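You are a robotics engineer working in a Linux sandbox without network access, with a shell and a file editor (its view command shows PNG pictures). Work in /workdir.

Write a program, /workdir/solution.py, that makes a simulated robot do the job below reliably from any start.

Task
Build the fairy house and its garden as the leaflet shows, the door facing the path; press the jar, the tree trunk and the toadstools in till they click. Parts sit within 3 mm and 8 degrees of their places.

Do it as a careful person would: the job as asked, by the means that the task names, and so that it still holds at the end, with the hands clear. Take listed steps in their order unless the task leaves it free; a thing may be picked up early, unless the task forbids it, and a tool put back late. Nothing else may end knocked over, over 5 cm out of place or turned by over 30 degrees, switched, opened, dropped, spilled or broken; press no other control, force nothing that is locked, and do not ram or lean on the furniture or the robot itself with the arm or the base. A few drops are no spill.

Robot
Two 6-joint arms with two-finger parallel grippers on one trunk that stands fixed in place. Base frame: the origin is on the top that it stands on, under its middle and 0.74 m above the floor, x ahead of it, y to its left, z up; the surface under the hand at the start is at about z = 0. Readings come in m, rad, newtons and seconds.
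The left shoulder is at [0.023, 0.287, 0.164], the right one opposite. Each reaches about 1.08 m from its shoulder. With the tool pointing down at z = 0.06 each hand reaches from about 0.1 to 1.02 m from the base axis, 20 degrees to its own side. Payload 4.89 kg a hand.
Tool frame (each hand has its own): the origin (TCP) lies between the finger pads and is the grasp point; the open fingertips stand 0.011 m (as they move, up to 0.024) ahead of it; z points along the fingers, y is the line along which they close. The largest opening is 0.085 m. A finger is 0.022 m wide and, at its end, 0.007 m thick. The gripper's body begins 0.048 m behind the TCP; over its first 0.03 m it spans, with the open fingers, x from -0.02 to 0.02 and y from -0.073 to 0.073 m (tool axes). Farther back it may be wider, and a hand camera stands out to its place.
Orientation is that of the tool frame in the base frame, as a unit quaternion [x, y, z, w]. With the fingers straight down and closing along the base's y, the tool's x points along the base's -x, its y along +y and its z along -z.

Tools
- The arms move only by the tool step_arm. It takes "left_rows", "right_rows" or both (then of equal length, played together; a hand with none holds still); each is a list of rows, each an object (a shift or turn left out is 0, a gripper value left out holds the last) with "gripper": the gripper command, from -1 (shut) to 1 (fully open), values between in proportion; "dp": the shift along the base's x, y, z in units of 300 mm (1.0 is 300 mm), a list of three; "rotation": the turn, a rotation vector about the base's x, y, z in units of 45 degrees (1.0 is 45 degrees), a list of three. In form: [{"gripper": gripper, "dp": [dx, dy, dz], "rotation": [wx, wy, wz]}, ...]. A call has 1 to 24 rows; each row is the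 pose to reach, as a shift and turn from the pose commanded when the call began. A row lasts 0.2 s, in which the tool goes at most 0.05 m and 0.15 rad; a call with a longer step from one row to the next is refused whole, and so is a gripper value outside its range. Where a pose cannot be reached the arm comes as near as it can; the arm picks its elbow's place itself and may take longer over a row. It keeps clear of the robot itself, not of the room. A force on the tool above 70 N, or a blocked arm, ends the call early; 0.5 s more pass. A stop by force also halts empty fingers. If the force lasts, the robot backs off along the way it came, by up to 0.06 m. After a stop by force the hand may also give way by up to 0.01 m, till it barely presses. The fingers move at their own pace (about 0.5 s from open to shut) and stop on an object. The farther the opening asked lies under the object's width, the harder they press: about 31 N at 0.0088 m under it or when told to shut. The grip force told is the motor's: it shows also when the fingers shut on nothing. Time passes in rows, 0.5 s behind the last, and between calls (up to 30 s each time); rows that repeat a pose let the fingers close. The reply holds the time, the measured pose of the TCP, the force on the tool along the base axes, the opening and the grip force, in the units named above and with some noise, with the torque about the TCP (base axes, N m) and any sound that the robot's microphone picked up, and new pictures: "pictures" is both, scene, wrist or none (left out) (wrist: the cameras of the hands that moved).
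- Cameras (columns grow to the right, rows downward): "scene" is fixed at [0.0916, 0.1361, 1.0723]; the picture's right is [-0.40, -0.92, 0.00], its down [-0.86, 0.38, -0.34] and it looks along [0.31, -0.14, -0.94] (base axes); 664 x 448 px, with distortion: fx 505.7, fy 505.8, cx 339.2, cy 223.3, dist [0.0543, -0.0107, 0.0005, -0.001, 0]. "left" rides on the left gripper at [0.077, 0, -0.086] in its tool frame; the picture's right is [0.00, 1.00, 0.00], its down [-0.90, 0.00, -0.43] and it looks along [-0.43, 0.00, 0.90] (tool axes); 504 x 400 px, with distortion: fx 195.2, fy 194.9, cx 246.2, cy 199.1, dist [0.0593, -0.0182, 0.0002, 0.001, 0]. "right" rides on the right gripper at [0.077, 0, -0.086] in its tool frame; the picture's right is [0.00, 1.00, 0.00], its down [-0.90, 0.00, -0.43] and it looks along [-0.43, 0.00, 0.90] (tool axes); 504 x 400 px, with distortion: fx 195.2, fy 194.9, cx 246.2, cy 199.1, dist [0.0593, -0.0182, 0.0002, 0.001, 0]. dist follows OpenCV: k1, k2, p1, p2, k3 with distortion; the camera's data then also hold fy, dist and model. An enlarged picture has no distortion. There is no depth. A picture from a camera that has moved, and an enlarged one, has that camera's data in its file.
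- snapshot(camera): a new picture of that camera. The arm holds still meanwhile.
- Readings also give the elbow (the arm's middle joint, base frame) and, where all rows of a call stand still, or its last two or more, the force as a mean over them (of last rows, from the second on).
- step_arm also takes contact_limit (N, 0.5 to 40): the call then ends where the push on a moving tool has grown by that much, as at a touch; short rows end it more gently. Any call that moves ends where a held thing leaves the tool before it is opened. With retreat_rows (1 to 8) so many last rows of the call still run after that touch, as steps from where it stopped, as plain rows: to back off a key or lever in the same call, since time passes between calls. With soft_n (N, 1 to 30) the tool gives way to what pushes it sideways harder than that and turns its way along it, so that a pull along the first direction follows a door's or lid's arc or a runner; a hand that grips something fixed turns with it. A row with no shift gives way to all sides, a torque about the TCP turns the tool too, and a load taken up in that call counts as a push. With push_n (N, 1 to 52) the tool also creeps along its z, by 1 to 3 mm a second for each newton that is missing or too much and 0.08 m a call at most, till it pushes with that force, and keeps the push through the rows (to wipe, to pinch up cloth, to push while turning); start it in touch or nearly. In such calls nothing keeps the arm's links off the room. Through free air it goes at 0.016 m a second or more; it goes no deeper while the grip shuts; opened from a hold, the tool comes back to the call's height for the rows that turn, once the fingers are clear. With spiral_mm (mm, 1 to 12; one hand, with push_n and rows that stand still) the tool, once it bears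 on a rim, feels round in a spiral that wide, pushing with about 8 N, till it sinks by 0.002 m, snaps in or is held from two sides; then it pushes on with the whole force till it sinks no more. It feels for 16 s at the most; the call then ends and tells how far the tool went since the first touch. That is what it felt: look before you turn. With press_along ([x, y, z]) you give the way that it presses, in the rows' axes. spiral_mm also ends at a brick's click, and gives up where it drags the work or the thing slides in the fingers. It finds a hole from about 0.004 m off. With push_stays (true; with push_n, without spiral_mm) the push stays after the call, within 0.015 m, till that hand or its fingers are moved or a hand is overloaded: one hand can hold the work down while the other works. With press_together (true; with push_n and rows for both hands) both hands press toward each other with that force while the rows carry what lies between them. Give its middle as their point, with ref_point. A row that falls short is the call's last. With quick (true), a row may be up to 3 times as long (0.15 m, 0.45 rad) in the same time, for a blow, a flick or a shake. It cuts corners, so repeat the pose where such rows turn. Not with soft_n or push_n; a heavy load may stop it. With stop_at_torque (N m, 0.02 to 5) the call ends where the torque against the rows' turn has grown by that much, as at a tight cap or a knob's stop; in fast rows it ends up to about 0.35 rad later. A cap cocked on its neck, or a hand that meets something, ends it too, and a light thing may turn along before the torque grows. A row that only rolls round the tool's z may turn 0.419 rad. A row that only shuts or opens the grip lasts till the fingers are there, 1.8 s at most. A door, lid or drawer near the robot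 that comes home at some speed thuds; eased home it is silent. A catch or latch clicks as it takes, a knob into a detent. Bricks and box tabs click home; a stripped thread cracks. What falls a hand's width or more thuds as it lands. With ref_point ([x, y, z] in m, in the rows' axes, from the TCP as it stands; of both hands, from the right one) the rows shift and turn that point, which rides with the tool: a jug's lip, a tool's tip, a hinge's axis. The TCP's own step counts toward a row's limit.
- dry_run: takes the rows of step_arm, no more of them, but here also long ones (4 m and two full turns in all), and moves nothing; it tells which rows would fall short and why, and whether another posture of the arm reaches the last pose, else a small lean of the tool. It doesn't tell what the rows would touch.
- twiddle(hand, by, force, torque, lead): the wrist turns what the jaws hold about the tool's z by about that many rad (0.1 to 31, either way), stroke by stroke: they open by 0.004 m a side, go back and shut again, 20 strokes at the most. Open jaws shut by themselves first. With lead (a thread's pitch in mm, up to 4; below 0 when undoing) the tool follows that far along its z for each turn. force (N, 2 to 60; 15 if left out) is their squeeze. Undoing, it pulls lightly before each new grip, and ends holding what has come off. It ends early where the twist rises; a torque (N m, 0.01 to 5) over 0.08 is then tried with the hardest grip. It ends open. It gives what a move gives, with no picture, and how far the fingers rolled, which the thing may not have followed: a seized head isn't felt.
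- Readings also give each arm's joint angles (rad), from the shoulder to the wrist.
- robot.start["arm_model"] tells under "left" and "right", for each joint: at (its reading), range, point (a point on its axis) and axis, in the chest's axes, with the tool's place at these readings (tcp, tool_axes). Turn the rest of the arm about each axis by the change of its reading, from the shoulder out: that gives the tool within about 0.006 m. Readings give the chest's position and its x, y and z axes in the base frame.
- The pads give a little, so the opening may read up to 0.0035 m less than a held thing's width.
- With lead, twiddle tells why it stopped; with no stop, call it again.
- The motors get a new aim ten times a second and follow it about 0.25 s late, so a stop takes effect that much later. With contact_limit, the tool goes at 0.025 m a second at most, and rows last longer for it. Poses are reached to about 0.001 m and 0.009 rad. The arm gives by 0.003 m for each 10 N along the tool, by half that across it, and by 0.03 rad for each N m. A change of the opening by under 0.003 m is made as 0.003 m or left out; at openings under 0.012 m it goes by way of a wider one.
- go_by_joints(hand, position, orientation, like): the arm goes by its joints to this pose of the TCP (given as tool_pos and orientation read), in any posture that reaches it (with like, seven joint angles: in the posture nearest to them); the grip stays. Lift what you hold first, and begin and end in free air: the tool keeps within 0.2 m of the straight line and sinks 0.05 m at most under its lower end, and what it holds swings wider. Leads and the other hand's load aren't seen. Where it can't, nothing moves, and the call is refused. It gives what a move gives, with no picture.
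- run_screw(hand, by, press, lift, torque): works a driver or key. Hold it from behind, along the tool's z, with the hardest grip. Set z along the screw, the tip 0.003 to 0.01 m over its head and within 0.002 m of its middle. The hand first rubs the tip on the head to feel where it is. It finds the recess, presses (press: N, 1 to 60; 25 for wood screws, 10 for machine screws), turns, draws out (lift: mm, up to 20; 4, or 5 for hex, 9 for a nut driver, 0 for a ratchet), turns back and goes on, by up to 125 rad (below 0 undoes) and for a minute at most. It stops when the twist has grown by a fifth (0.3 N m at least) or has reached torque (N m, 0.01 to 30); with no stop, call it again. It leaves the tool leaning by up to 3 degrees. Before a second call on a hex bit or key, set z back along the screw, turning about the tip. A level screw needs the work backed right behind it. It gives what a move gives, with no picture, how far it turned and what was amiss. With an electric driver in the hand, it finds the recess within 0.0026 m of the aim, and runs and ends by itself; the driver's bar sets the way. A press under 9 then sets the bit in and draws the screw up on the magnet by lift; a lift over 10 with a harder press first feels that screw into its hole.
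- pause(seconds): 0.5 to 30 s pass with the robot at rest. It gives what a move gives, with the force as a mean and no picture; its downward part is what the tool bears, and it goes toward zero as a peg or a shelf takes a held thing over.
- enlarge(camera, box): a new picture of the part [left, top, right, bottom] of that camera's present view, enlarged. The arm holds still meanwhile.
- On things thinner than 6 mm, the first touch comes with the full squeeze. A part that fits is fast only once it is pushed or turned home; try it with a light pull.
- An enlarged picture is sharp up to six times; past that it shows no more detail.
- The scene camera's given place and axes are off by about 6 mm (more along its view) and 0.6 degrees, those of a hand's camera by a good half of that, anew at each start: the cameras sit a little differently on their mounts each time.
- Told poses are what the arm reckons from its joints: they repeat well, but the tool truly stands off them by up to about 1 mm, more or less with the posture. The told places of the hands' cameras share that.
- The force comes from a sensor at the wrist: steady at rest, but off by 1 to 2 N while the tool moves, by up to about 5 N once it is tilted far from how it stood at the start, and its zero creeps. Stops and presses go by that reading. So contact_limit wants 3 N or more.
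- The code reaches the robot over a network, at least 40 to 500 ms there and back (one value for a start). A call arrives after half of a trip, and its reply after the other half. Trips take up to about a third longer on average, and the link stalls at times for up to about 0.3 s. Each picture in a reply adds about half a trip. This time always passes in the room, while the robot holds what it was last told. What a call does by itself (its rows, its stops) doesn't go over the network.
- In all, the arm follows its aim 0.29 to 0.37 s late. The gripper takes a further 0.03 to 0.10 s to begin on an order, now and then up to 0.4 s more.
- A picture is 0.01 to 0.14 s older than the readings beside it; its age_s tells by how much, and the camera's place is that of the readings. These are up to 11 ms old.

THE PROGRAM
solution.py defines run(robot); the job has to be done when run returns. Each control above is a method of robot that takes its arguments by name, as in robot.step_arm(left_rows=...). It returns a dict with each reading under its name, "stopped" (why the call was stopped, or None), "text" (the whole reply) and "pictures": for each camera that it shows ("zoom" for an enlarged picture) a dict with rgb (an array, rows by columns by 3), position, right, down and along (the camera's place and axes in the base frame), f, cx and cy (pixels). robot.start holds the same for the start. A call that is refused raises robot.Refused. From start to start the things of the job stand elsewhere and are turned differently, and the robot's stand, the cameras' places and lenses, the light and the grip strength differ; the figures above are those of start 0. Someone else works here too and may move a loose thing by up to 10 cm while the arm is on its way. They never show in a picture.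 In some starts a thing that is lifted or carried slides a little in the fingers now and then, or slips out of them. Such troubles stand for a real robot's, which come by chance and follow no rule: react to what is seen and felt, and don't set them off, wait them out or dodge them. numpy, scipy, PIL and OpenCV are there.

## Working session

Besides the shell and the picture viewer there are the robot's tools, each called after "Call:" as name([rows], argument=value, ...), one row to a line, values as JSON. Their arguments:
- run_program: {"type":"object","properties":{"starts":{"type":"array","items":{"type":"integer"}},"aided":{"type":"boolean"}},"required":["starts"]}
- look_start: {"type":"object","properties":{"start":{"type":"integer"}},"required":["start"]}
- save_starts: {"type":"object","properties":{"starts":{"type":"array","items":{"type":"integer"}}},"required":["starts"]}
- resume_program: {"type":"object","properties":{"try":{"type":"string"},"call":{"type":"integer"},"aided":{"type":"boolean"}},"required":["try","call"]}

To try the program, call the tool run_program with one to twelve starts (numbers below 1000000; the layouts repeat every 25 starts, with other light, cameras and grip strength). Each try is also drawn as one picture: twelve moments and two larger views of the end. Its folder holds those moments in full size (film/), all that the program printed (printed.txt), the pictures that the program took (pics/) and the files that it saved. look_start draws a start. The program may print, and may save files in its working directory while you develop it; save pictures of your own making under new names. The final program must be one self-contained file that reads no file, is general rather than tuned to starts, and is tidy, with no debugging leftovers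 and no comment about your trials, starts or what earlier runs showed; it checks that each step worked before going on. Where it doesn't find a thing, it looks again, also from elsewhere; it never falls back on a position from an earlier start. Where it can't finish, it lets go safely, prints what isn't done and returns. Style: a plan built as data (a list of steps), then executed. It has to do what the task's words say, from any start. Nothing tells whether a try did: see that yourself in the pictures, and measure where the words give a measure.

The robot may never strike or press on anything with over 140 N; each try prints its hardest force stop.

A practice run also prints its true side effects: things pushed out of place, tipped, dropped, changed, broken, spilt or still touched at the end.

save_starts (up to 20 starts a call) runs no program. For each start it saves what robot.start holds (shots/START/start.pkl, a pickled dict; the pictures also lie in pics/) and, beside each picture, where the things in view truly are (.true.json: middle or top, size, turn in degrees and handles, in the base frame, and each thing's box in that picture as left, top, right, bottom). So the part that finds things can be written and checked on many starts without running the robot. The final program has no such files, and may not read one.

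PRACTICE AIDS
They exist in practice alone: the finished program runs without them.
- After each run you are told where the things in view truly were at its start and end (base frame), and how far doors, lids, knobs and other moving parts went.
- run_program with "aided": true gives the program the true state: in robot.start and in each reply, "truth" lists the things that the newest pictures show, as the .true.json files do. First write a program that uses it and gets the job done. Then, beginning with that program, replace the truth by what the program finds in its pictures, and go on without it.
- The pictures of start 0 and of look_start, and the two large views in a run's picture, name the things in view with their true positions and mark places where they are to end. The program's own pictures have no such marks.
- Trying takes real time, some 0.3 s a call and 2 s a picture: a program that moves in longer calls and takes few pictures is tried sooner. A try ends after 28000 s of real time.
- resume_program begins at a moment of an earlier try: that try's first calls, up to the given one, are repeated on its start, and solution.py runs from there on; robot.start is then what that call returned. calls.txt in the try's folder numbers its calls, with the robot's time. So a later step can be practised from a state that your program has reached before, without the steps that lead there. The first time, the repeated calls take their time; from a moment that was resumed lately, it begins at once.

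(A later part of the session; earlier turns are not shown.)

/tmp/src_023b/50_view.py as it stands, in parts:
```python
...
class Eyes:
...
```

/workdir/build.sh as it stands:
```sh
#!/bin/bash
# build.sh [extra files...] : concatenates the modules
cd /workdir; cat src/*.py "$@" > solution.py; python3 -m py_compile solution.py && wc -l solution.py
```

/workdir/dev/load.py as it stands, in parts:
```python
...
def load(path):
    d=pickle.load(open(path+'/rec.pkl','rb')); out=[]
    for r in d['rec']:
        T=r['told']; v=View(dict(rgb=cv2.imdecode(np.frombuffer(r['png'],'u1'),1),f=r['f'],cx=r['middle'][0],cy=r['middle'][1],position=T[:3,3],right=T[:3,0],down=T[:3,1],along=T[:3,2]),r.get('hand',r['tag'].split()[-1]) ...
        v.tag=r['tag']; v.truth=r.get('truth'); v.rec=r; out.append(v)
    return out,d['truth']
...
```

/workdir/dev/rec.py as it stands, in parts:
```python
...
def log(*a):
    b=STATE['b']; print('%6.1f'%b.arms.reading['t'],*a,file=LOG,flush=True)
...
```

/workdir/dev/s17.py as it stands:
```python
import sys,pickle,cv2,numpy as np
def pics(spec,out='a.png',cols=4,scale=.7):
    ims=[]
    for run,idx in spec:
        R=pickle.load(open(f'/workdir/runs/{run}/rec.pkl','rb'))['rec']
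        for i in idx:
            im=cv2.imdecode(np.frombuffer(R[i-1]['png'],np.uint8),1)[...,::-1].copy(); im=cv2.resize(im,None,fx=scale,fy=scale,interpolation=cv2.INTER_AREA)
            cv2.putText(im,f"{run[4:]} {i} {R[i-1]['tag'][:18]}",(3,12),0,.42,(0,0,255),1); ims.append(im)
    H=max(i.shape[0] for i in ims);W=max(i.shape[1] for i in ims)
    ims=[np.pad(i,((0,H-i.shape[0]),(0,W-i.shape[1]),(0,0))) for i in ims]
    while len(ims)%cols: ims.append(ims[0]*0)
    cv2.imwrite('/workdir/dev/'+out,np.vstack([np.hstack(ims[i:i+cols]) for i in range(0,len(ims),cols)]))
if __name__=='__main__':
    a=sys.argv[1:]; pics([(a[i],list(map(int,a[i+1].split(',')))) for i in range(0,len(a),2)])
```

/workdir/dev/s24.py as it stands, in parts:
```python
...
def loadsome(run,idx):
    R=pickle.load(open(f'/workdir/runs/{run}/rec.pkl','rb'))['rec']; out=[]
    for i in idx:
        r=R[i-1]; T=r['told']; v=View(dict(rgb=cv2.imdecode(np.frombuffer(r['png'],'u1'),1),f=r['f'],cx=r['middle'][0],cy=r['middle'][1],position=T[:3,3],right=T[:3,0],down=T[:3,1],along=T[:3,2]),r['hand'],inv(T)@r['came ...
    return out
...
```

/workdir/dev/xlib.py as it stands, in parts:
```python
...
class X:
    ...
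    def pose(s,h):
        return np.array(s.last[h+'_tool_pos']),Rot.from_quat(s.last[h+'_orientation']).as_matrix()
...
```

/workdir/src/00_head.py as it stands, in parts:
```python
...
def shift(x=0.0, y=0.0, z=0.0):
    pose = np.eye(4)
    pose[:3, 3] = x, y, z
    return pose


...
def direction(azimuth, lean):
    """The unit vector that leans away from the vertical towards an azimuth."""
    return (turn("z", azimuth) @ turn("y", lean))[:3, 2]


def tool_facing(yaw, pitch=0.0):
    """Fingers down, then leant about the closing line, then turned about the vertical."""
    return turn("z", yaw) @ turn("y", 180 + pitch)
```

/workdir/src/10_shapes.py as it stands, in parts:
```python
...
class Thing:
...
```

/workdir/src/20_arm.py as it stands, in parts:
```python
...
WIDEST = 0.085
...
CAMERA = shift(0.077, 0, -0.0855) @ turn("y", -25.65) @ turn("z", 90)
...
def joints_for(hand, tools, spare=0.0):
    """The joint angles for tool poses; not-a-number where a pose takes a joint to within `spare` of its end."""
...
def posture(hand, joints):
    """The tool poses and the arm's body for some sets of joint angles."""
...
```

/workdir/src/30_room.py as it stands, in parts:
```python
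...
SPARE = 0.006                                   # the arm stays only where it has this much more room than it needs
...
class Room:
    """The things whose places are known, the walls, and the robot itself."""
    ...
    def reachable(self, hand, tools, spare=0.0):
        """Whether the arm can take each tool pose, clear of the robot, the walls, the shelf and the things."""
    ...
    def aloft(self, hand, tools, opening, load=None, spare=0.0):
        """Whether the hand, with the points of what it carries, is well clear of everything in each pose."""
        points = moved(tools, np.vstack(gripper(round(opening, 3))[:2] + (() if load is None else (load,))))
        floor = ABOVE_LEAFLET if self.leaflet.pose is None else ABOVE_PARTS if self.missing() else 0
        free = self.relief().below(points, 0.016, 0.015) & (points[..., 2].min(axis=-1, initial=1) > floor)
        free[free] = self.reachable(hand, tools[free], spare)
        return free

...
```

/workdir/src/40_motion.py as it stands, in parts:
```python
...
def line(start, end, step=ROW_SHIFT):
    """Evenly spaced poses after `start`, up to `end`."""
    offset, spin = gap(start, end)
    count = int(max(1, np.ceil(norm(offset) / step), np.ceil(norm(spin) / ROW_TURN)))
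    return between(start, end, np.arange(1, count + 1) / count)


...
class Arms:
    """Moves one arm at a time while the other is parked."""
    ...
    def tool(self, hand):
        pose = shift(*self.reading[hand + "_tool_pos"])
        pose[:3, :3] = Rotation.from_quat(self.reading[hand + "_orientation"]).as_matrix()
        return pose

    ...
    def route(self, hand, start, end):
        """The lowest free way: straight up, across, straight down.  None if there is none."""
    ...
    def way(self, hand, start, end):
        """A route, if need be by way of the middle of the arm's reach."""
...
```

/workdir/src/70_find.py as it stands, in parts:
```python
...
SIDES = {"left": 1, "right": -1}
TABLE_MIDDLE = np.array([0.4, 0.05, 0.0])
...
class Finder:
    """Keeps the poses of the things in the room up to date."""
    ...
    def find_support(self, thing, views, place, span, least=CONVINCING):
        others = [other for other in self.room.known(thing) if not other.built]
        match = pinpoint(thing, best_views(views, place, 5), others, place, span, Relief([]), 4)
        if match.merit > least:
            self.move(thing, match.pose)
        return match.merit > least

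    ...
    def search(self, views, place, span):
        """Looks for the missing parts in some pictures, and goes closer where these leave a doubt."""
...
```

```bash
cd /workdir/dev; cat > s51.py <<'E'
from s24 import *
R=pickle.load(open('/workdir/runs/028_start66/rec.pkl','rb'))
r=R['rec'][-1]
room=Room([Thing(n,k,p) for n,k,p in r['things']])
class Rb: start={}
arms=Arms(Rb,room); eyes=Eyes(Rb,arms); f=Finder(eyes)
V=loadsome('028_start66',[1,2])
print(f.find_support(room.slab,V,TABLE_MIDDLE,0.24), f.find_support(room.leaflet,V,room.slab.centre+(0.2,0,0),0.2))
print(room.slab.pose.round(3),room.leaflet.pose.round(3))
hand=r['hand']; tool=r['tool']
print(room.reachable(hand,tool[None]),room.aloft(hand,tool[None],0.085))
b=posture(hand,joints_for(hand,tool[None]))[1]
print(joints_for(hand,tool[None]))
B=np.hstack(b)[0]; print((B[:,0]+B[:,3]).max(),(B[:,2]+B[:,3]).max())
arms.opening=lambda h:0.085
slab=room.slab
for yaw, azimuth in ((-70, 90), (0, 180), (70, 270), (0, 0)):
    eyes = [slab.centre + distance * direction(azimuth, lean) for lean in (14, 0) for distance in (0.27, 0.31)]
    facing = tool_facing(yaw + 25 * SIDES[hand]) @ shift(*-CAMERA[:3, 3])
    tools = np.array([shift(*eye) @ facing for eye in eyes])
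    for t in tools[room.aloft(hand, tools, WIDEST, spare=SPARE)][:1]:
        print(t[:3,3].round(3),arms.way(hand,tool,t) is not None)
print(arms.route(hand,tool,tool), room.reachable(hand,line(tool,tool)))
E
python3 s51.py; cat ../src/20_arm.py | sed -n 1,121p
```

```text
# ---------------------------------------------------------------- arms and grippers

SHOULDER = np.array([0.06, -0.42, 0.164])      # of the right arm; the left arm is its mirror image
UPPER_ARM, FOREARM, WRIST_SIDE, WRIST_STEP, WRIST_TO_TCP = 0.425, 0.392, 0.134, 0.1, 0.242
NEAREST_WRIST = 0.16                            # from the vertical through the shoulder
JOINT_RANGES = np.array([(-2.05, 2.05), (-1.55, 1.9), (0.3, 2.84), (-1.1, 4.7), (0.3, 2.53), (-3.0, 3.0)])
MIRROR = {"right": np.diag([1.0, 1, 1, 1]), "left": np.diag([1.0, -1, 1, 1])}
OTHER = {"right": "left", "left": "right"}
WIDEST = 0.085
CRAMPED = 0.28                                  # nearer to a shoulder than this, the fingers cannot point straight down
CAMERA = shift(0.077, 0, -0.0855) @ turn("y", -25.65) @ turn("z", 90)

# Balls (x, y, z, radius) round the parts of an arm; the heel is the forearm's end beyond the first wrist joint.
Body = namedtuple("Body", "root elbow links heel hand")


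def from_shoulders(places):
    return np.hypot(places[..., 0] - SHOULDER[0], np.abs(places[..., 1]) + SHOULDER[1])


def arm_plane(swing):
    """The forward and the sideways direction of the plane in which the arm bends."""
    cos, sin = np.cos(swing), np.sin(swing)
    return np.stack([cos, sin, 0 * cos], -1), np.stack([-sin, cos, 0 * cos], -1)


def joints_for(hand, tools, spare=0.0):
    """The joint angles for tool poses; not-a-number where a pose takes a joint to within `spare` of its end."""
    tools = MIRROR[hand] @ tools @ MIRROR[hand]
    x, z = tools[..., :3, 0], tools[..., :3, 2]
    wrist = tools[..., :3, 3] - WRIST_TO_TCP * z - SHOULDER
    with np.errstate(invalid="ignore"):
        out = norm(wrist[..., :2], axis=-1)
        out = np.where(out > NEAREST_WRIST + spare / 8, out, np.nan)
        swing = np.arctan2(wrist[..., 1], wrist[..., 0]) - np.arcsin(WRIST_SIDE / out)
        ahead, side = arm_plane(swing)
        lean = np.arctan2(-np.sum(z * ahead, -1), -z[..., 2])
        step = np.cos(lean)[..., None] * ahead - np.sin(lean)[..., None] * UP
        reach = wrist - WRIST_STEP * step
        far, high = np.sum(reach * ahead, -1), reach[..., 2]
        elbow = np.arccos((far ** 2 + high ** 2 - UPPER_ARM ** 2 - FOREARM ** 2) / (2 * UPPER_ARM * FOREARM))
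        lift = np.arctan2(far, high) - np.arctan2(FOREARM * np.sin(elbow), UPPER_ARM + FOREARM * np.cos(elbow))
        roll = np.arctan2(np.sum(x * np.cross(step, z), -1), -np.sum(x * step, -1))
        joints = np.stack([swing, lift, elbow, lift + elbow - lean, np.arccos(np.sum(z * side, -1)), roll], -1)
    within = ((joints >= JOINT_RANGES[:, 0] + spare) & (joints <= JOINT_RANGES[:, 1] - spare)).all(axis=-1)
    return np.where(within[..., None], joints, np.nan)


def posture(hand, joints):
    """The tool poses and the arm's body for some sets of joint angles."""
    swing, lift, elbow, bend, sway, roll = joints.T[..., None]
    ahead, side = arm_plane(swing[:, 0])
    upper = np.sin(lift) * ahead + np.cos(lift) * UP
    fore = np.sin(lift + elbow) * ahead + np.cos(lift + elbow) * UP
    lean = lift + elbow - bend
    step = np.cos(lean) * ahead - np.sin(lean) * UP
    z = np.cos(sway) * side - np.sin(sway) * (np.cos(lean) * UP + np.sin(lean) * ahead)
    x = np.sin(roll) * np.cross(step, z) - np.cos(roll) * step
    y = np.cross(z, x)
    base = SHOULDER + 0 * z
    knee = base + UPPER_ARM * upper + FOREARM * fore
    wrist = knee + WRIST_SIDE * side + WRIST_STEP * step
    tcp = wrist + WRIST_TO_TCP * z
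    tools = np.tile(np.eye(4), (len(z), 1, 1))
    tools[:, :3] = np.stack([x, y, z, tcp], -1)

    def balls(*rods):
        chain = [np.c_[a + t * (b - a), np.full(len(z), r)] for a, b, r, n in rods for t in np.linspace(0, 1, n)]
        return np.stack(chain, axis=1) @ MIRROR[hand]

    return MIRROR[hand] @ tools @ MIRROR[hand], Body(
        root=balls((base - 0.13 * UP, base + 0.02 * UP, 0.06, 5),
                   (base + 0.038 * side, base + 0.158 * side, 0.06, 4),
                   (base + 0.138 * side, base + 0.138 * side + UPPER_ARM * upper, 0.05, 14)),
        elbow=balls((knee - FOREARM * fore, knee - 0.27 * fore, 0.045, 4)),
        links=balls((knee - 0.23 * fore, knee - 0.03 * fore, 0.042, 6),
                    (knee - 0.013 * side, knee + 0.127 * side, 0.04, 5),
                    (wrist - 0.11 * step, wrist + 0.01 * step, 0.04, 4),
                    (wrist - 0.02 * z, tcp - 0.14 * z, 0.04, 4)),
        heel=balls((knee + 0.025 * fore, knee, 0.06, 1)),
        hand=balls((tcp - 0.115 * z, tcp - 0.09 * z, 0.04, 2),
                   (tcp - 0.07 * z - 0.055 * y, tcp - 0.07 * z + 0.055 * y, 0.02, 4),
                   (tcp - 0.05 * y, tcp + 0.05 * y, 0.015, 4),
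                   (tcp + 0.08 * x - 0.093 * z, tcp, 0.025, 1)))


def apart(balls, others):
    """The least distance between two sets of balls."""
    between = norm(balls[..., :, None, :3] - others[..., None, :, :3], axis=-1)
    return (between - balls[..., :, None, 3] - others[..., None, :, 3]).min(axis=(-1, -2))


def fingertip(opening):
    """How far the fingertips stand ahead of the TCP."""
    return float(np.sqrt(0.0571 ** 2 - (opening / 2 - 0.005) ** 2)) - 0.0321


def skin(xs, ys, zs, pitch):
    """Points on the faces of a box, and on those of its mirror image on the other finger's side."""
    axes = [np.linspace(a, b, int(np.ceil(abs(b - a) / pitch)) + 1) for a, b in (xs, ys, zs)]
    points = np.array(list(product(*axes)))
    points = points[((points == points.min(axis=0)) | (points == points.max(axis=0))).any(axis=1)]
    return [points, points * (1, -1, 1)]


Gripper = namedtuple("Gripper", "fingers body pieces")


@lru_cache(maxsize=None)
def gripper(opening):
    """Points on the fingers and on the rest of the hand, and the pieces that its own camera sees."""
    inner, tip = opening / 2, fingertip(opening)
    fingers = (skin((-0.011, 0.011), (inner, inner + 0.0075), (tip - 0.006, tip), 0.004)
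               + skin((-0.011, 0.011), (inner, inner + 0.015), (tip - 0.038, tip - 0.008), 0.005))
    links = (skin((-0.016, 0.016), (inner, inner + 0.03), (tip - 0.055, tip - 0.042), 0.01)
             + skin((-0.02, 0.02), (0.0, 0.04 + opening / 2.6), (-0.08, -0.045), 0.012))
    camera = skin((0.062, 0.094), (0.0, 0.022), (-0.112, -0.078), 0.012)
    barrel = [np.c_[0.038 * circle(20), np.full(20, z)] for z in np.arange(-0.15, -0.06, 0.012)]
    return Gripper(np.vstack(fingers), np.vstack(links + camera + barrel), [Piece("hand", p) for p in fingers + links])

Traceback (most recent call last):
  File "/workdir/dev/s51.py", line 8, in <module>
    print(f.find_support(room.slab,V,TABLE_MIDDLE,0.24), f.find_support(room.leaflet,V,room.slab.centre+(0.2,0,0),0.2))
          ~~~~~~~~~~~~~~^^^^^^^^^^^^^^^^^^^^^^^^^^^^^^^
  File "/workdir/solution.py", line 2070, in g
    try: r=f(self,*a,**k)
           ~^^^^^^^^^^^^^
  File "/workdir/solution.py", line 1287, in find_support
    match = pinpoint(thing, best_views(views, place, 5), others, place, span, Relief([]), 4)
  File "/workdir/solution.py", line 2083, in pinpoint
    if STATE['tag'].startswith(('search','find_support')): log('    hunch',a[0].kind,'%.2f'%m.score,desc(a[0],m.pose) if m.pose is not None else None)
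                                                           ~~~^^^^^^^^^^^^^^^^^^^^^^^^^^^^^^^^^^^^^^^^^^^^^^^^^^^^^^^^^^^^^^^^^^^^^^^^^^^^^^^^^^^^^^^^
  File "/workdir/solution.py", line 2035, in log
    b=STATE['b']; print('%6.1f'%b.arms.reading['t'],*a,file=LOG,flush=True)
                                ^^^^^^
AttributeError: 'NoneType' object has no attribute 'arms'
```

```bash
cd /workdir; ./build.sh; cd dev; python3 s51.py; python3 s17.py 028_start66 1,2
```

```text
2028 solution.py
True True
[[-0.038  0.999 -0.     0.277]
 [-0.999 -0.038 -0.     0.001]
 [-0.     0.     1.    -0.   ]
 [ 0.     0.     0.     1.   ]] [[ 0.2    0.98   0.     0.427]
 [-0.98   0.2    0.     0.049]
 [ 0.    -0.     1.    -0.   ]
 [ 0.     0.     0.     1.   ]]
[False] [False]
[[ 0.91922094  0.2424422   1.3450112   1.56965026  1.82866764 -1.52872451]]
0.43472627259143076 0.6296250085166148
[0.331 0.012 0.192] False
[0.281 0.034 0.192] False
[0.27  0.013 0.192] False
[0.412 0.034 0.192] False
None [False]
```

```bash
cd /workdir; ls runs/028_start66 runs/028_start66/film shots/66 shots/66/pics; cat runs/028_start66/calls.txt | head; grep -n "leaflet" src/10_shapes.py; python3 - <<'E'
import json,glob,pickle
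import numpy as np
rows=[]
for f in sorted(glob.glob('shots/*/pics/*scene*.true.json'),key=lambda f:int(f.split('/')[1])):
    d=json.load(open(f)); 
    L=d['things'] if 'things' in d else list(d.values())[0]
    n=int(f.split('/')[1])
    g=lambda k:[t for t in L if k in t['name']]
    try:
        s=pickle.load(open(f'shots/{n}/start.pkl','rb'))
    except Exception as e: s=None
    print(n,n%25,[(t['name'][:7],np.round(t.get('centre') or t.get('top'),3).tolist(),t.get('yaw')) for t in g('leaf')+g('slab')+g('board')+g('wall')+g('shelf')], s and s['left_tool_pos'])
E
```

```text
runs/028_start66:
calls.txt
film
film.png
log.txt
pics
printed.txt
rec.pkl
solution.py

runs/028_start66/film:
00_0s.png
01_0s.png
02_6s.png
03_6s.png
04_6s.png
05_6s.png
06_14s.png
07_14s.png
08_14s.png
09_14s.png
10_18s.png
11_18s.png

shots/66:
pics
start.pkl

shots/66/pics:
000_left.json
000_left.png
000_left.true.json
000_right.json
000_right.png
000_right.true.json
000_scene.json
000_scene.png
000_scene.true.json
1 3.6 s step_arm
2 5.9 s step_arm
3 7.5 s step_arm
4 8.8 s step_arm
5 10.1 s step_arm
6 13.9 s step_arm
7 14.2 s enlarge
8 17.2 s step_arm
9 17.5 s enlarge
68:    """A green picture on the leaflet; its corners are given along the lower edge and up the sheet."""
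103:    "leaflet": [solid("paper", [(x, *side) for x in (-210, 210) for side in ((0, 0), LEAFLET_TOP, (140, 263), (5, 0))]),
125:SUPPORTS = ("slab", "board", "leaflet")
0 0 [('garden ', [0.428, 0.013, 0.016], -91.0)] [0.5423, 0.1449, 0.275]
1 1 [('garden ', [0.297, 0.136, 0.016], -5.0)] [0.5546, 0.3867, 0.2779]
2 2 [('garden ', [0.345, 0.0, 0.016], -90.0)] [0.5574, 0.0616, 0.2791]
3 3 [('garden ', [0.395, 0.1, 0.016], -90.0)] [0.6503, 0.3393, 0.2854]
4 4 [('garden ', [0.356, 0.038, 0.016], -95.0)] [0.5325, 0.1784, 0.3008]
5 5 [('garden ', [0.427, 0.097, 0.016], -92.0)] [0.5822, 0.2733, 0.2592]
6 6 [('garden ', [0.393, 0.175, 0.016], -91.0)] [0.49, 0.3833, 0.2483]
7 7 [('garden ', [0.417, 0.137, 0.016], 95.0)] [0.4848, 0.4379, 0.3476]
8 8 [('garden ', [0.395, 0.15, 0.016], -90.0)] [0.617, 0.5087, 0.2646]
9 9 [('garden ', [0.365, -0.058, 0.016], -85.0)] [0.5585, 0.053, 0.2561]
10 10 [('garden ', [0.345, -0.05, 0.016], -90.0)] [0.4739, 0.0284, 0.3094]
11 11 [('garden ', [0.392, 0.04, 0.016], 179.0)] [0.5373, 0.2794, 0.321]
12 12 [('garden ', [0.4, 0.055, 0.016], -87.0)] [0.6634, 0.2385, 0.263]
13 13 [('garden ', [0.448, 0.099, 0.016], 89.0)] [0.6373, 0.268, 0.2534]
14 14 [('garden ', [0.332, 0.059, 0.016], -91.0)] [0.4184, 0.2243, 0.3033]
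15 15 [('garden ', [0.295, 0.0, 0.016], -90.0)] [0.3796, 0.0811, 0.3394]
16 16 [('garden ', [0.276, 0.004, 0.016], -92.0)] [0.5446, 0.1327, 0.25]
17 17 [('garden ', [0.363, 0.052, 0.016], -79.0)] [0.4305, 0.1999, 0.322]
18 18 [('garden ', [0.328, -0.046, 0.016], -89.0)] [0.4681, 0.0797, 0.3532]
19 19 [('garden ', [0.35, 0.121, 0.016], 179.0)] [0.4295, 0.3611, 0.3483]
20 20 [('garden ', [0.345, 0.05, 0.016], -90.0)] [0.6354, 0.3013, 0.2861]
21 21 [('fairy h', [0.608, 0.017, 0.133], -89.0), ('garden ', [0.4, 0.058, 0.016], -88.0)] [0.5296, 0.186, 0.2884]
22 22 [('garden ', [0.446, 0.105, 0.016], -89.0)] [0.5919, 0.2963, 0.2994]
23 23 [('garden ', [0.396, 0.026, 0.016], 180.0)] [0.5328, 0.1759, 0.2943]
24 24 [('garden ', [0.345, -0.05, 0.016], -90.0)] [0.5526, 0.0958, 0.2783]
40 15 [('garden ', [0.295, 0.0, 0.016], -90.0)] [0.6412, 0.0905, 0.2735]
41 16 [('garden ', [0.276, 0.004, 0.016], -92.0)] [0.369, 0.1203, 0.3503]
66 16 [('garden ', [0.276, 0.004, 0.016], -92.0)] [0.6297, 0.1297, 0.2494]
```

View /workdir/runs/028_start66/film/00_0s.png

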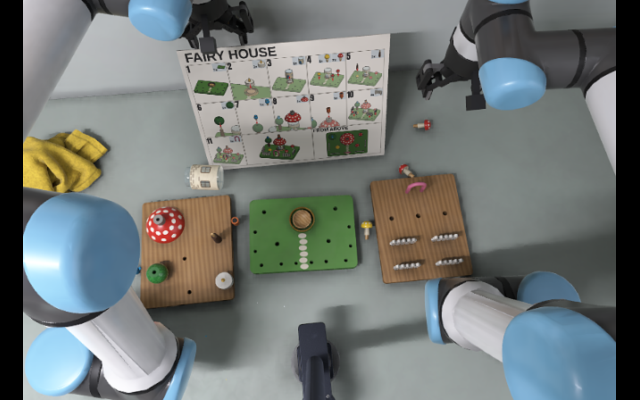

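```bash
cd /workdir; python3 - <<'E'
import re,glob,collections,numpy as np
D=collections.defaultdict(list)
for f in sorted(glob.glob('runs/02[0-8]*/log.txt')+glob.glob('runs/01[6-9]*/log.txt')):
    L=open(f).read().split('\n'); w=None
    for i,l in enumerate(L):
        m=re.search(r'holding (\S+)',l)
        if m: w=float(m[1])
        m=re.search(r'in_hand (.*) pic \d+ sup (\S+) foot moved (\[.*?\]) rot (\d+) belief \| err (\[.*?\]) +seen \| err (\[.*?\]) true tilt (\d+)',l)
        if m: D[m[1].split()[-1]].append((f[5:17],w,float(m[2]),m[3],int(m[4]),int(m[7]),m[5],m[6]))
for k,v in D.items():
    r=np.array([x[4] for x in v]); t=np.array([x[5] for x in v])
    print(k,len(v),'rot pct',np.percentile(r,[50,90,97,100]),'true tilt',np.percentile(t,[50,90,97,100]))
    for x in v:
        if x[4]>=6 or x[5]>=6: print('    ',*x)
E
grep -n '"crown"' -A3 src/10_shapes.py src/75_grasp.py | cut -c1-200
```

```text
candle 55 rot pct [1. 2. 2. 2.] true tilt [0. 1. 1. 2.]
jar 55 rot pct [0.   1.   2.38 3.  ] true tilt [0. 0. 1. 1.]
toadstool 180 rot pct [ 1.  2.  4. 19.] true tilt [ 1.    2.    5.26 19.  ]
     016_start14/ 25.9 0.66 [-0.6, 1.2, -2.1] 0 17 [0.7, 3.2, 1.1] [0.1, 4.3, -1.0]
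     016_start21/ 25.7 0.8 [0.0, 0.8, -0.3] 0 17 [-0.0, 3.1, 0.7] [0.0, 4.0, 0.3]
     026_start36/ 26.0 0.71 [0.7, 3.8, 2.2] 8 14 [-0.0, -3.7, 0.6] [0.3, -2.7, 2.6]
     026_start36/ 26.0 0.81 [0.7, 3.1, 5.0] 6 7 [-0.7, -2.2, -1.7] [-0.4, -1.4, 3.1]
     026_start36/ 25.5 0.69 [2.1, -9.5, 2.8] 19 19 [-1.1, 4.2, 0.5] [-0.4, 1.3, 2.2]
     028_start56/ 25.2 0.93 [0.4, 0.2, 1.9] 3 6 [1.2, 2.4, 0.0] [1.1, 1.9, 1.9]
trunk 61 rot pct [0. 1. 1. 2.] true tilt [0.  1.  1.2 2. ]
crown 76 rot pct [ 1.   3.   6.5 15. ] true tilt [  1.   90.  154.5 178. ]
     016_start8/l 40.8 0.5 [-6.8, 2.0, 1.5] 11 1 [0.5, 0.2, 8.4] [-2.9, 1.2, 9.5]
     016_start8/l 40.8 0.79 [6.5, -1.6, -7.0] 7 6 [-4.6, 2.1, 8.1] [-0.6, 1.1, 1.0]
     027_start65/ 42.8 0.55 [-1.4, -1.2, -2.7] 1 96 [1.9, 1.2, 2.0] [0.8, 0.3, -0.7]
     027_start65/ 42.8 0.71 [-0.4, -1.1, 3.9] 2 94 [0.9, 2.4, -3.8] [0.3, 2.0, 0.1]
     028_start102 40.9 0.58 [4.9, -4.5, 4.7] 15 0 [-2.4, 0.8, -4.4] [-0.9, -0.3, -0.3]
     028_start102 40.9 0.58 [0.9, -0.6, 0.7] 3 14 [-0.6, 0.2, -0.4] [-0.5, 0.5, 0.3]
     028_start102 42.8 0.8 [-0.2, 0.4, -0.7] 2 178 [-0.5, -0.0, 1.3] [-0.0, 0.3, 0.6]
     028_start102 38.7 0.61 [-0.3, 0.4, -1.9] 4 92 [0.6, -0.1, -0.2] [-0.2, -1.0, -2.2]
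     028_start102 38.4 0.6 [0.1, 1.1, -1.7] 2 89 [0.5, 0.2, 0.4] [-0.0, 0.7, -1.4]
     028_start102 42.8 0.74 [0.1, -0.5, -0.5] 0 177 [-0.3, 0.8, 0.1] [-0.2, 0.3, -0.4]
     028_start102 38.4 0.7 [-0.9, -0.8, 1.0] 3 91 [-0.5, 0.6, -2.0] [-0.9, 0.6, -1.1]
     028_start102 38.4 0.64 [0.2, 0.9, -0.8] 2 87 [-0.2, -0.5, -0.4] [-0.7, 0.2, -1.3]
     028_start102 38.4 0.65 [0.6, 1.6, -1.7] 5 92 [-0.2, 0.7, 0.0] [-0.5, 0.9, -1.7]
     028_start102 43.1 0.69 [-0.2, 0.7, -0.7] 4 174 [0.4, 0.3, 1.1] [0.3, -0.2, 0.4]
bird 97 rot pct [ 1.    3.4   5.48 14.  ] true tilt [ 1.    4.   11.12 17.  ]
     016_start21/ 15.8 0.53 [2.4, -0.8, 0.1] 14 17 [-2.5, -9.8, -3.0] [-0.8, -6.7, -3.6]
     022_start13/ 10.6 0.57 [1.3, 1.1, -0.7] 3 12 [-1.6, 1.2, 1.1] [-1.0, 2.3, 0.4]
     022_start21/ 10.9 0.52 [-1.9, 2.4, -2.0] 5 14 [2.1, -1.9, 1.5] [1.5, -0.2, -0.6]
     023_start38/ 10.8 0.94 [0.2, -5.5, -0.5] 9 9 [-0.8, 1.7, 0.1] [-0.3, -1.3, -0.7]
     026_start71/ 10.8 0.86 [-3.0, 4.7, -0.3] 10 11 [1.3, -1.8, -0.1] [0.0, 0.7, -0.7]
     027_start88/ 11.1 0.75 [-1.4, -0.9, -0.8] 4 6 [0.2, 0.6, 0.4] [0.0, -0.3, -0.4]
roof 51 rot pct [1. 2. 3. 6.] true tilt [0.  0.  3.5 9. ]
     028_start51/ 20.8 0.66 [1.1, 0.7, -2.0] 4 9 [3.0, -1.7, -0.5] [2.2, -0.7, -2.5]
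     028_start51/ 20.8 0.77 [0.7, -0.3, 1.0] 6 6 [1.5, -0.9, -0.5] [0.1, -0.3, 0.4]
pot 55 rot pct [1.   2.   2.76 5.  ] true tilt [ 1.    2.    3.38 47.  ]
     027_start64/ 15.7 0.45 [1.6, -2.0, 0.9] 5 47 [-7.3, 7.6, -2.1] [-6.6, 6.7, -1.3]
fence 224 rot pct [0. 1. 1. 6.] true tilt [0. 1. 1. 1.]
     022_start18/ 58.1 0.47 [-2.5, -0.2, -0.2] 6 0 [-0.0, 0.1, 0.4] [-0.1, -0.2, 0.1]
arch 55 rot pct [1.   2.   2.38 3.  ] true tilt [1. 1. 2. 2.]
src/10_shapes.py:113:    "crown": [lathe("leaf", *arc(21.4, 22.9, 19, -56, 56)), spot("dark", 3.4, 38), spot("dark", 3.4, 0, faces=-UP)],
src/10_shapes.py-114-    "bird": [peg(3), lathe("blue", (4.8, 11), (7.3, 14), (8.15, 18), (7.2, 22), (4.8, 25.2)),
src/10_shapes.py-115-             lathe("blue", *arc(5.55, 5.55, 28.5), at=(0, -1.9)), TAIL,
src/10_shapes.py-116-             solid("yellow", [(0, -11.7, 28.7)] + [(x, -7.1, 28.7 + z) for x, z in 1.7 * circle(8)])],
--
src/75_grasp.py:18:    "crown": [Grip(19, 42.8)],
src/75_grasp.py-19-    "bird": [Grip(18.3, 16.3, (70, 80, 90, 100, 110, 250, 260, 270, 280, 290))],
src/75_grasp.py-20-    "roof": [Grip(43, 21, pitch=15)],
src/75_grasp.py-21-    "pot": [Grip(26, 16)],
```

```bash
cd /workdir; grep -v hunch runs/028_start102/log.txt | cut -c1-190 | awk '/BUILT tree trunk/{f=1} f{print; n++} n>62{exit}'; sed -n 1,70p src/55_fit.py
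```

```text
 530.3 BUILT tree trunk [0.4, -0.7, 0.6] 0.0 cpu 131
 536.5 examine tree crown pic 72 0.83 [265.0, 323.0, 37.5] tilt 0 dir -169 yaw -7 True | err [-0.0, 0.0, 0.5] true tilt 0 yaw 90.0
 536.5 PLAN tree crown #304 left cost 0.2 w 43 open 57/57 lean 7/8 to [398.5, 87.0, 81.0] tilt 0 dir -52 yaw -30 SEAT
 540.9 track tree crown pic 73 sup 0.76 moved [-0.3, 0.5, 0.0] | err [-0.4, 0.5, 0.5] true tilt 0 yaw 90.0
 545.9   lower short 0.7
 547.7   holding 40.9 37 N
 552.1 in_hand tree crown pic 74 sup 0.58 foot moved [4.9, -4.5, 4.7] rot 15 belief | err [-2.4, 0.8, -4.4]  seen | err [-0.9, -0.3, -0.3] true tilt 0 yaw 63.0
 553.8 track tree trunk pic 75 sup 0.00 moved [0.0, 0.0, 0.0] | err [-0.2, -0.7, 0.1] true tilt 1 yaw 77.0
 557.0    #317 {'contact_limit': 4.5} [401.2, 83.2, 113.9] [0.0, -1.1, 1.4] 0.0409  in row 6 (left hand): touch; the commanded pose now lies on the row's line, as far along as  []
 557.0   lower short 22.1
 559.9   press 9 21.1: 113.9 113.8/-0,-1,6 113.7/-0,-1,11 113.8/-0,-1,1 drift [0.4, -0.3]
 566.9    #321 {'push_n': 9.0, 'spiral_mm': 4} [403.9, 80.5, 105.1] [0.0, -0.4, 1.3] 0.0409  in row 5 (left hand): it sank and bears again, or is held from two sides; the commanded pose ['th
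 571.8   press 17 12.3: 105.1 105.1/-0,-0,6 104.5/0,-1,13 104.1/0,-0,16 103.3/0,-1,18 103.3/1,-1,2 drift [1.4, -1.1]
 573.4    #327 {} [404.7, 80.0, 133.7] [0.0, -0.8, 0.1] 0.0409  ['heard: pop']
 574.6 in_hand tree crown pic 76 sup 0.58 foot moved [0.9, -0.6, 0.7] rot 3 belief | err [-0.6, 0.2, -0.4]  seen | err [-0.5, 0.5, 0.3] true tilt 14 yaw 63.0
 576.1 track tree trunk pic 77 sup 0.00 moved [0.0, 0.0, 0.0] | err [-20.2, 22.3, 18.1] true tilt 93 yaw 21.0
 581.0   lower short -0.4
 589.4 examine tree crown pic 79 0.02 None True 
 605.8 examine tree crown pic 84 0.56 [354.9, 100.1, 43.4] tilt 89 dir 0 yaw 90 True | err [-1.1, -0.9, 0.4] true tilt 90 yaw 90.0
 605.8 PLAN tree crown #351 left cost 3.2 w 43 open 57/57 lean 36/52 to [398.5, 87.0, 81.0] tilt 0 dir -52 yaw 75 SEAT
 612.2 track tree crown pic 85 sup 0.82 moved [1.1, 0.9, -0.0] | err [0.0, -0.0, 0.4] true tilt 90 yaw 90.0
 617.6   lower short -0.1
 619.5   holding 42.8 38 N
 627.3 in_hand tree crown pic 86 sup 0.80 foot moved [-0.2, 0.4, -0.7] rot 2 belief | err [-0.5, -0.0, 1.3]  seen | err [-0.0, 0.3, 0.6] true tilt 178 yaw 91.0
 627.3   ! track the tree trunk is not where it was
 640.0    #369 {'contact_limit': 4.5} [366.9, 101.0, 58.9] [0.5, -0.9, 1.5] 0.0412  in row 17 (left hand): touch; the commanded pose now lies on the row's line, as far along as []
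 640.0   lower short 2.0
 643.3   ! transfer the tree trunk is not where it was
 659.7 check_slab sup 0.90 [343.6, 0.8, 16.0] tilt 0 dir -42 yaw -90 | err [-1.4, 0.8, -0.0] true tilt 0 yaw -90.0
 677.2 examine tree crown pic 96 0.55 [354.7, 107.1, 43.4] tilt 88 dir 179 yaw -90 True | err [-0.3, 0.1, 0.4] true tilt 90 yaw 90.0
 677.2 PLAN tree crown #392 left cost 2.9 w 43 open 53/57 lean 36/52 to [397.5, 86.8, 81.0] tilt 0 dir -42 yaw 0 SEAT
 682.2 track tree crown pic 97 sup 0.82 moved [-1.1, 0.0, 0.0] | err [-1.5, 0.2, 0.4] true tilt 90 yaw 90.0
 687.4   lower short 0.6
 689.3   holding 43.1 38 N
 698.2   ! in_hand the tree crown has slid in the fingers
 709.9    #409 {'contact_limit': 4.5} [344.4, 107.8, 65.0] [-2.6, 0.1, 2.0] 0.0415  in row 10 (left hand): touch; the commanded pose now lies on the row's line, as far along as []
 709.9   lower short 9.5
 713.2   ! transfer the tree crown has slid in the fingers
 728.9 check_slab sup 0.92 [343.8, 0.6, 16.0] tilt 0 dir -34 yaw -90 | err [-1.2, 0.6, -0.0] true tilt 0 yaw -90.0
 741.9 examine tree crown pic 106 0.64 [355.9, 110.7, 43.4] tilt 84 dir -92 yaw -0 True | err [-1.1, -0.3, 0.4] true tilt 90 yaw 92.0
 741.9 PLAN tree crown #430 left cost 5.1 w 43 open 53/57 lean 1/82 to [397.8, 86.6, 81.0] tilt 0 dir -34 yaw 0 SEAT
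 746.3 track tree crown pic 107 sup 0.73 moved [0.1, 0.4, -0.0] | err [-1.0, 0.1, 0.3] true tilt 90 yaw 92.0
 752.3   lower short 0.4
 754.2   holding 38.7 38 N
 761.8 in_hand tree crown pic 108 sup 0.61 foot moved [-0.3, 0.4, -1.9] rot 4 belief | err [0.6, -0.1, -0.2]  seen | err [-0.2, -1.0, -2.2] true tilt 92 yaw 55.0
 761.8   ! track the tree trunk is not where it was
 774.3    #448 {'contact_limit': 4.5} [356.4, 114.4, 59.6] [-1.3, -0.5, 1.3] 0.0384  in row 18 (left hand): touch; the commanded pose now lies on the row's line, as far along as []
 774.3   lower short 1.1
 777.8   ! transfer the tree trunk is not where it was
 793.4 check_slab sup 0.92 [343.8, 0.6, 16.0] tilt 0 dir -29 yaw -90 | err [-1.2, 0.6, -0.0] true tilt 0 yaw -90.0
 809.2 examine tree crown pic 118 0.59 [356.1, 111.3, 43.3] tilt 85 dir -97 yaw -5 True | err [0.1, 0.3, 0.3] true tilt 90 yaw 86.0
 809.2 PLAN tree crown #471 left cost 6.2 w 43 open 53/57 lean 5/90 to [397.8, 86.6, 81.0] tilt 0 dir -29 yaw 0 SEAT
 815.8 track tree crown pic 119 sup 0.70 moved [-0.5, -0.4, -0.0] | err [-0.5, -0.1, 0.3] true tilt 90 yaw 86.0
 821.8   lower short -0.4
 823.6   holding 38.4 37 N
 831.7 in_hand tree crown pic 120 sup 0.60 foot moved [0.1, 1.1, -1.7] rot 2 belief | err [0.5, 0.2, 0.4]  seen | err [-0.0, 0.7, -1.4] true tilt 89 yaw 81.0
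 831.7   ! track the tree trunk is not where it was
 844.7    #489 {'contact_limit': 4.5} [356.6, 116.5, 56.7] [-1.3, -0.2, 1.3] 0.0381  in row 20 (left hand): touch; the commanded pose now lies on the row's line, as far along as []
 844.7   lower short 2.8
 848.2   ! transfer the tree trunk is not where it was
 865.3 check_slab sup 0.87 [343.6, 0.6, 16.0] tilt 0 dir -37 yaw -90 | err [-1.4, 0.6, -0.0] true tilt 0 yaw -90.0
 878.9 examine tree crown pic 129 0.65 [355.4, 112.2, 43.4] tilt 86 dir -7 yaw 83 True | err [-0.6, 0.2, 0.4] true tilt 90 yaw 84.0
 878.9 PLAN tree crown #510 left cost 3.8 w 43 open 57/57 lean 26/60 to [397.5, 86.6, 81.0] tilt 0 dir -37 yaw 15 SEAT
# ---------------------------------------------------------------- fitting shapes to pictures

Stroke = namedtuple("Stroke", "depth piece points own")
Fit = namedtuple("Fit", "pose mount support hidden")
FREELY = np.array([0.01, 0.01, 0.01, 0.3, 0.3, 0.3])
FLATLY = np.array([0.01, 0.01, 1e-6, 1e-6, 1e-6, 0.1])


def strokes(view, pieces, pose, own, others=()):
    """The pieces to be painted: not glass, not those sunk into other things, and no prints that face away."""
    found, depth = [], None
    for piece in pieces:
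        middle = moved(pose, piece.middle)[0]
        if piece.faces is None:
            sunk = any(host.faces is None and host.size > piece.size and host.contains(local)
                       for other in others if norm(other.centre - middle) < other.radius
                       for local in moved(inv(other.pose), middle) for host in other.pieces)
            depth = None if sunk or piece.colour == "glass" else 9.0 if piece.size > 0.15 else norm(middle - view.eye)
        if depth is not None and (piece.faces is None or unit(view.eye - middle) @ pose[:3, :3] @ piece.faces > 0.3):
            found.append(Stroke(depth, piece, moved(pose, piece.points), own))
    return found


def surroundings(view, others):
    """The strokes for the hand and for the other things in a view."""
    near = [other for other in others if angle(ray := other.centre - view.eye, view.ray(view.size / 2))
            < view.spread + 70 * other.radius / norm(ray)]
    found = strokes(view, gripper(round(view.opening, 3)).pieces, view.tool, False)
    for other in near:
        found += strokes(view, other.pieces, other.pose, False, set(near) - {other})
    return found


def paint(layers, project, size):
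    """Paints strokes from far to near; gives the image of their numbers (-1 for none) and their outlines."""
    layers = sorted(layers, key=lambda stroke: -stroke.depth)
    image, hulls = np.full(size[::-1], -1, np.int16), []
    for number, stroke in enumerate(layers):
        pixels = np.clip(project(stroke.points), -2e4, 2e4)
        hulls.append(cv2.convexHull(pixels.astype(np.float32), returnPoints=False)[:, 0])
        cv2.fillConvexPoly(image, np.rint(pixels[hulls[-1]] * 16).astype(np.int32), number, shift=4)
    return layers, image, hulls


def outline(layers, view):
    """Points on the visible outlines of a thing's own strokes, their outward normals and their colours."""
    layers, image, hulls = paint(layers, view.project, view.size)
    colours = np.array([stroke.piece.colour for stroke in layers] + ["none"])
    points, normals, inks = [np.zeros((0, 3))], [np.zeros((0, 2))], [colours[:0]]
    for number, (stroke, hull) in enumerate(zip(layers, hulls)):
        if not stroke.own or len(hull) < 3:
            continue
        corners = stroke.points[np.r_[hull, hull[0]]]
        sides = np.diff(view.project(corners), axis=0)
        run = np.r_[0, np.cumsum(norm(sides, axis=1))]
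        stations = np.linspace(0, run[-1], int(min(run[-1] / 4 + 4, 400)), endpoint=False)
        along = np.interp(stations, run, np.arange(len(run)))
        index = along.astype(int)
        spots = corners[index] + (along - index)[:, None] * (corners[index + 1] - corners[index])
        outward, pixels = unit(sides[index] @ [[0, -1], [1, 0]]), view.project(spots)
        inner, outer = (image[tuple(np.clip(np.rint(pixels + reach * outward), 0, view.size - 1).astype(int).T[::-1])]
                        for reach in (-1.2, 2))
        seen = view.shows(pixels) & (inner == number) & (outer < number) & (colours[outer] != stroke.piece.colour)
        points.append(spots[seen])
        normals.append(outward[seen])
        inks.append(colours[inner[seen]])
    return np.vstack(points), np.vstack(normals), np.concatenate(inks)


def find_edges(view, pixels, normals, inks, reach):
```

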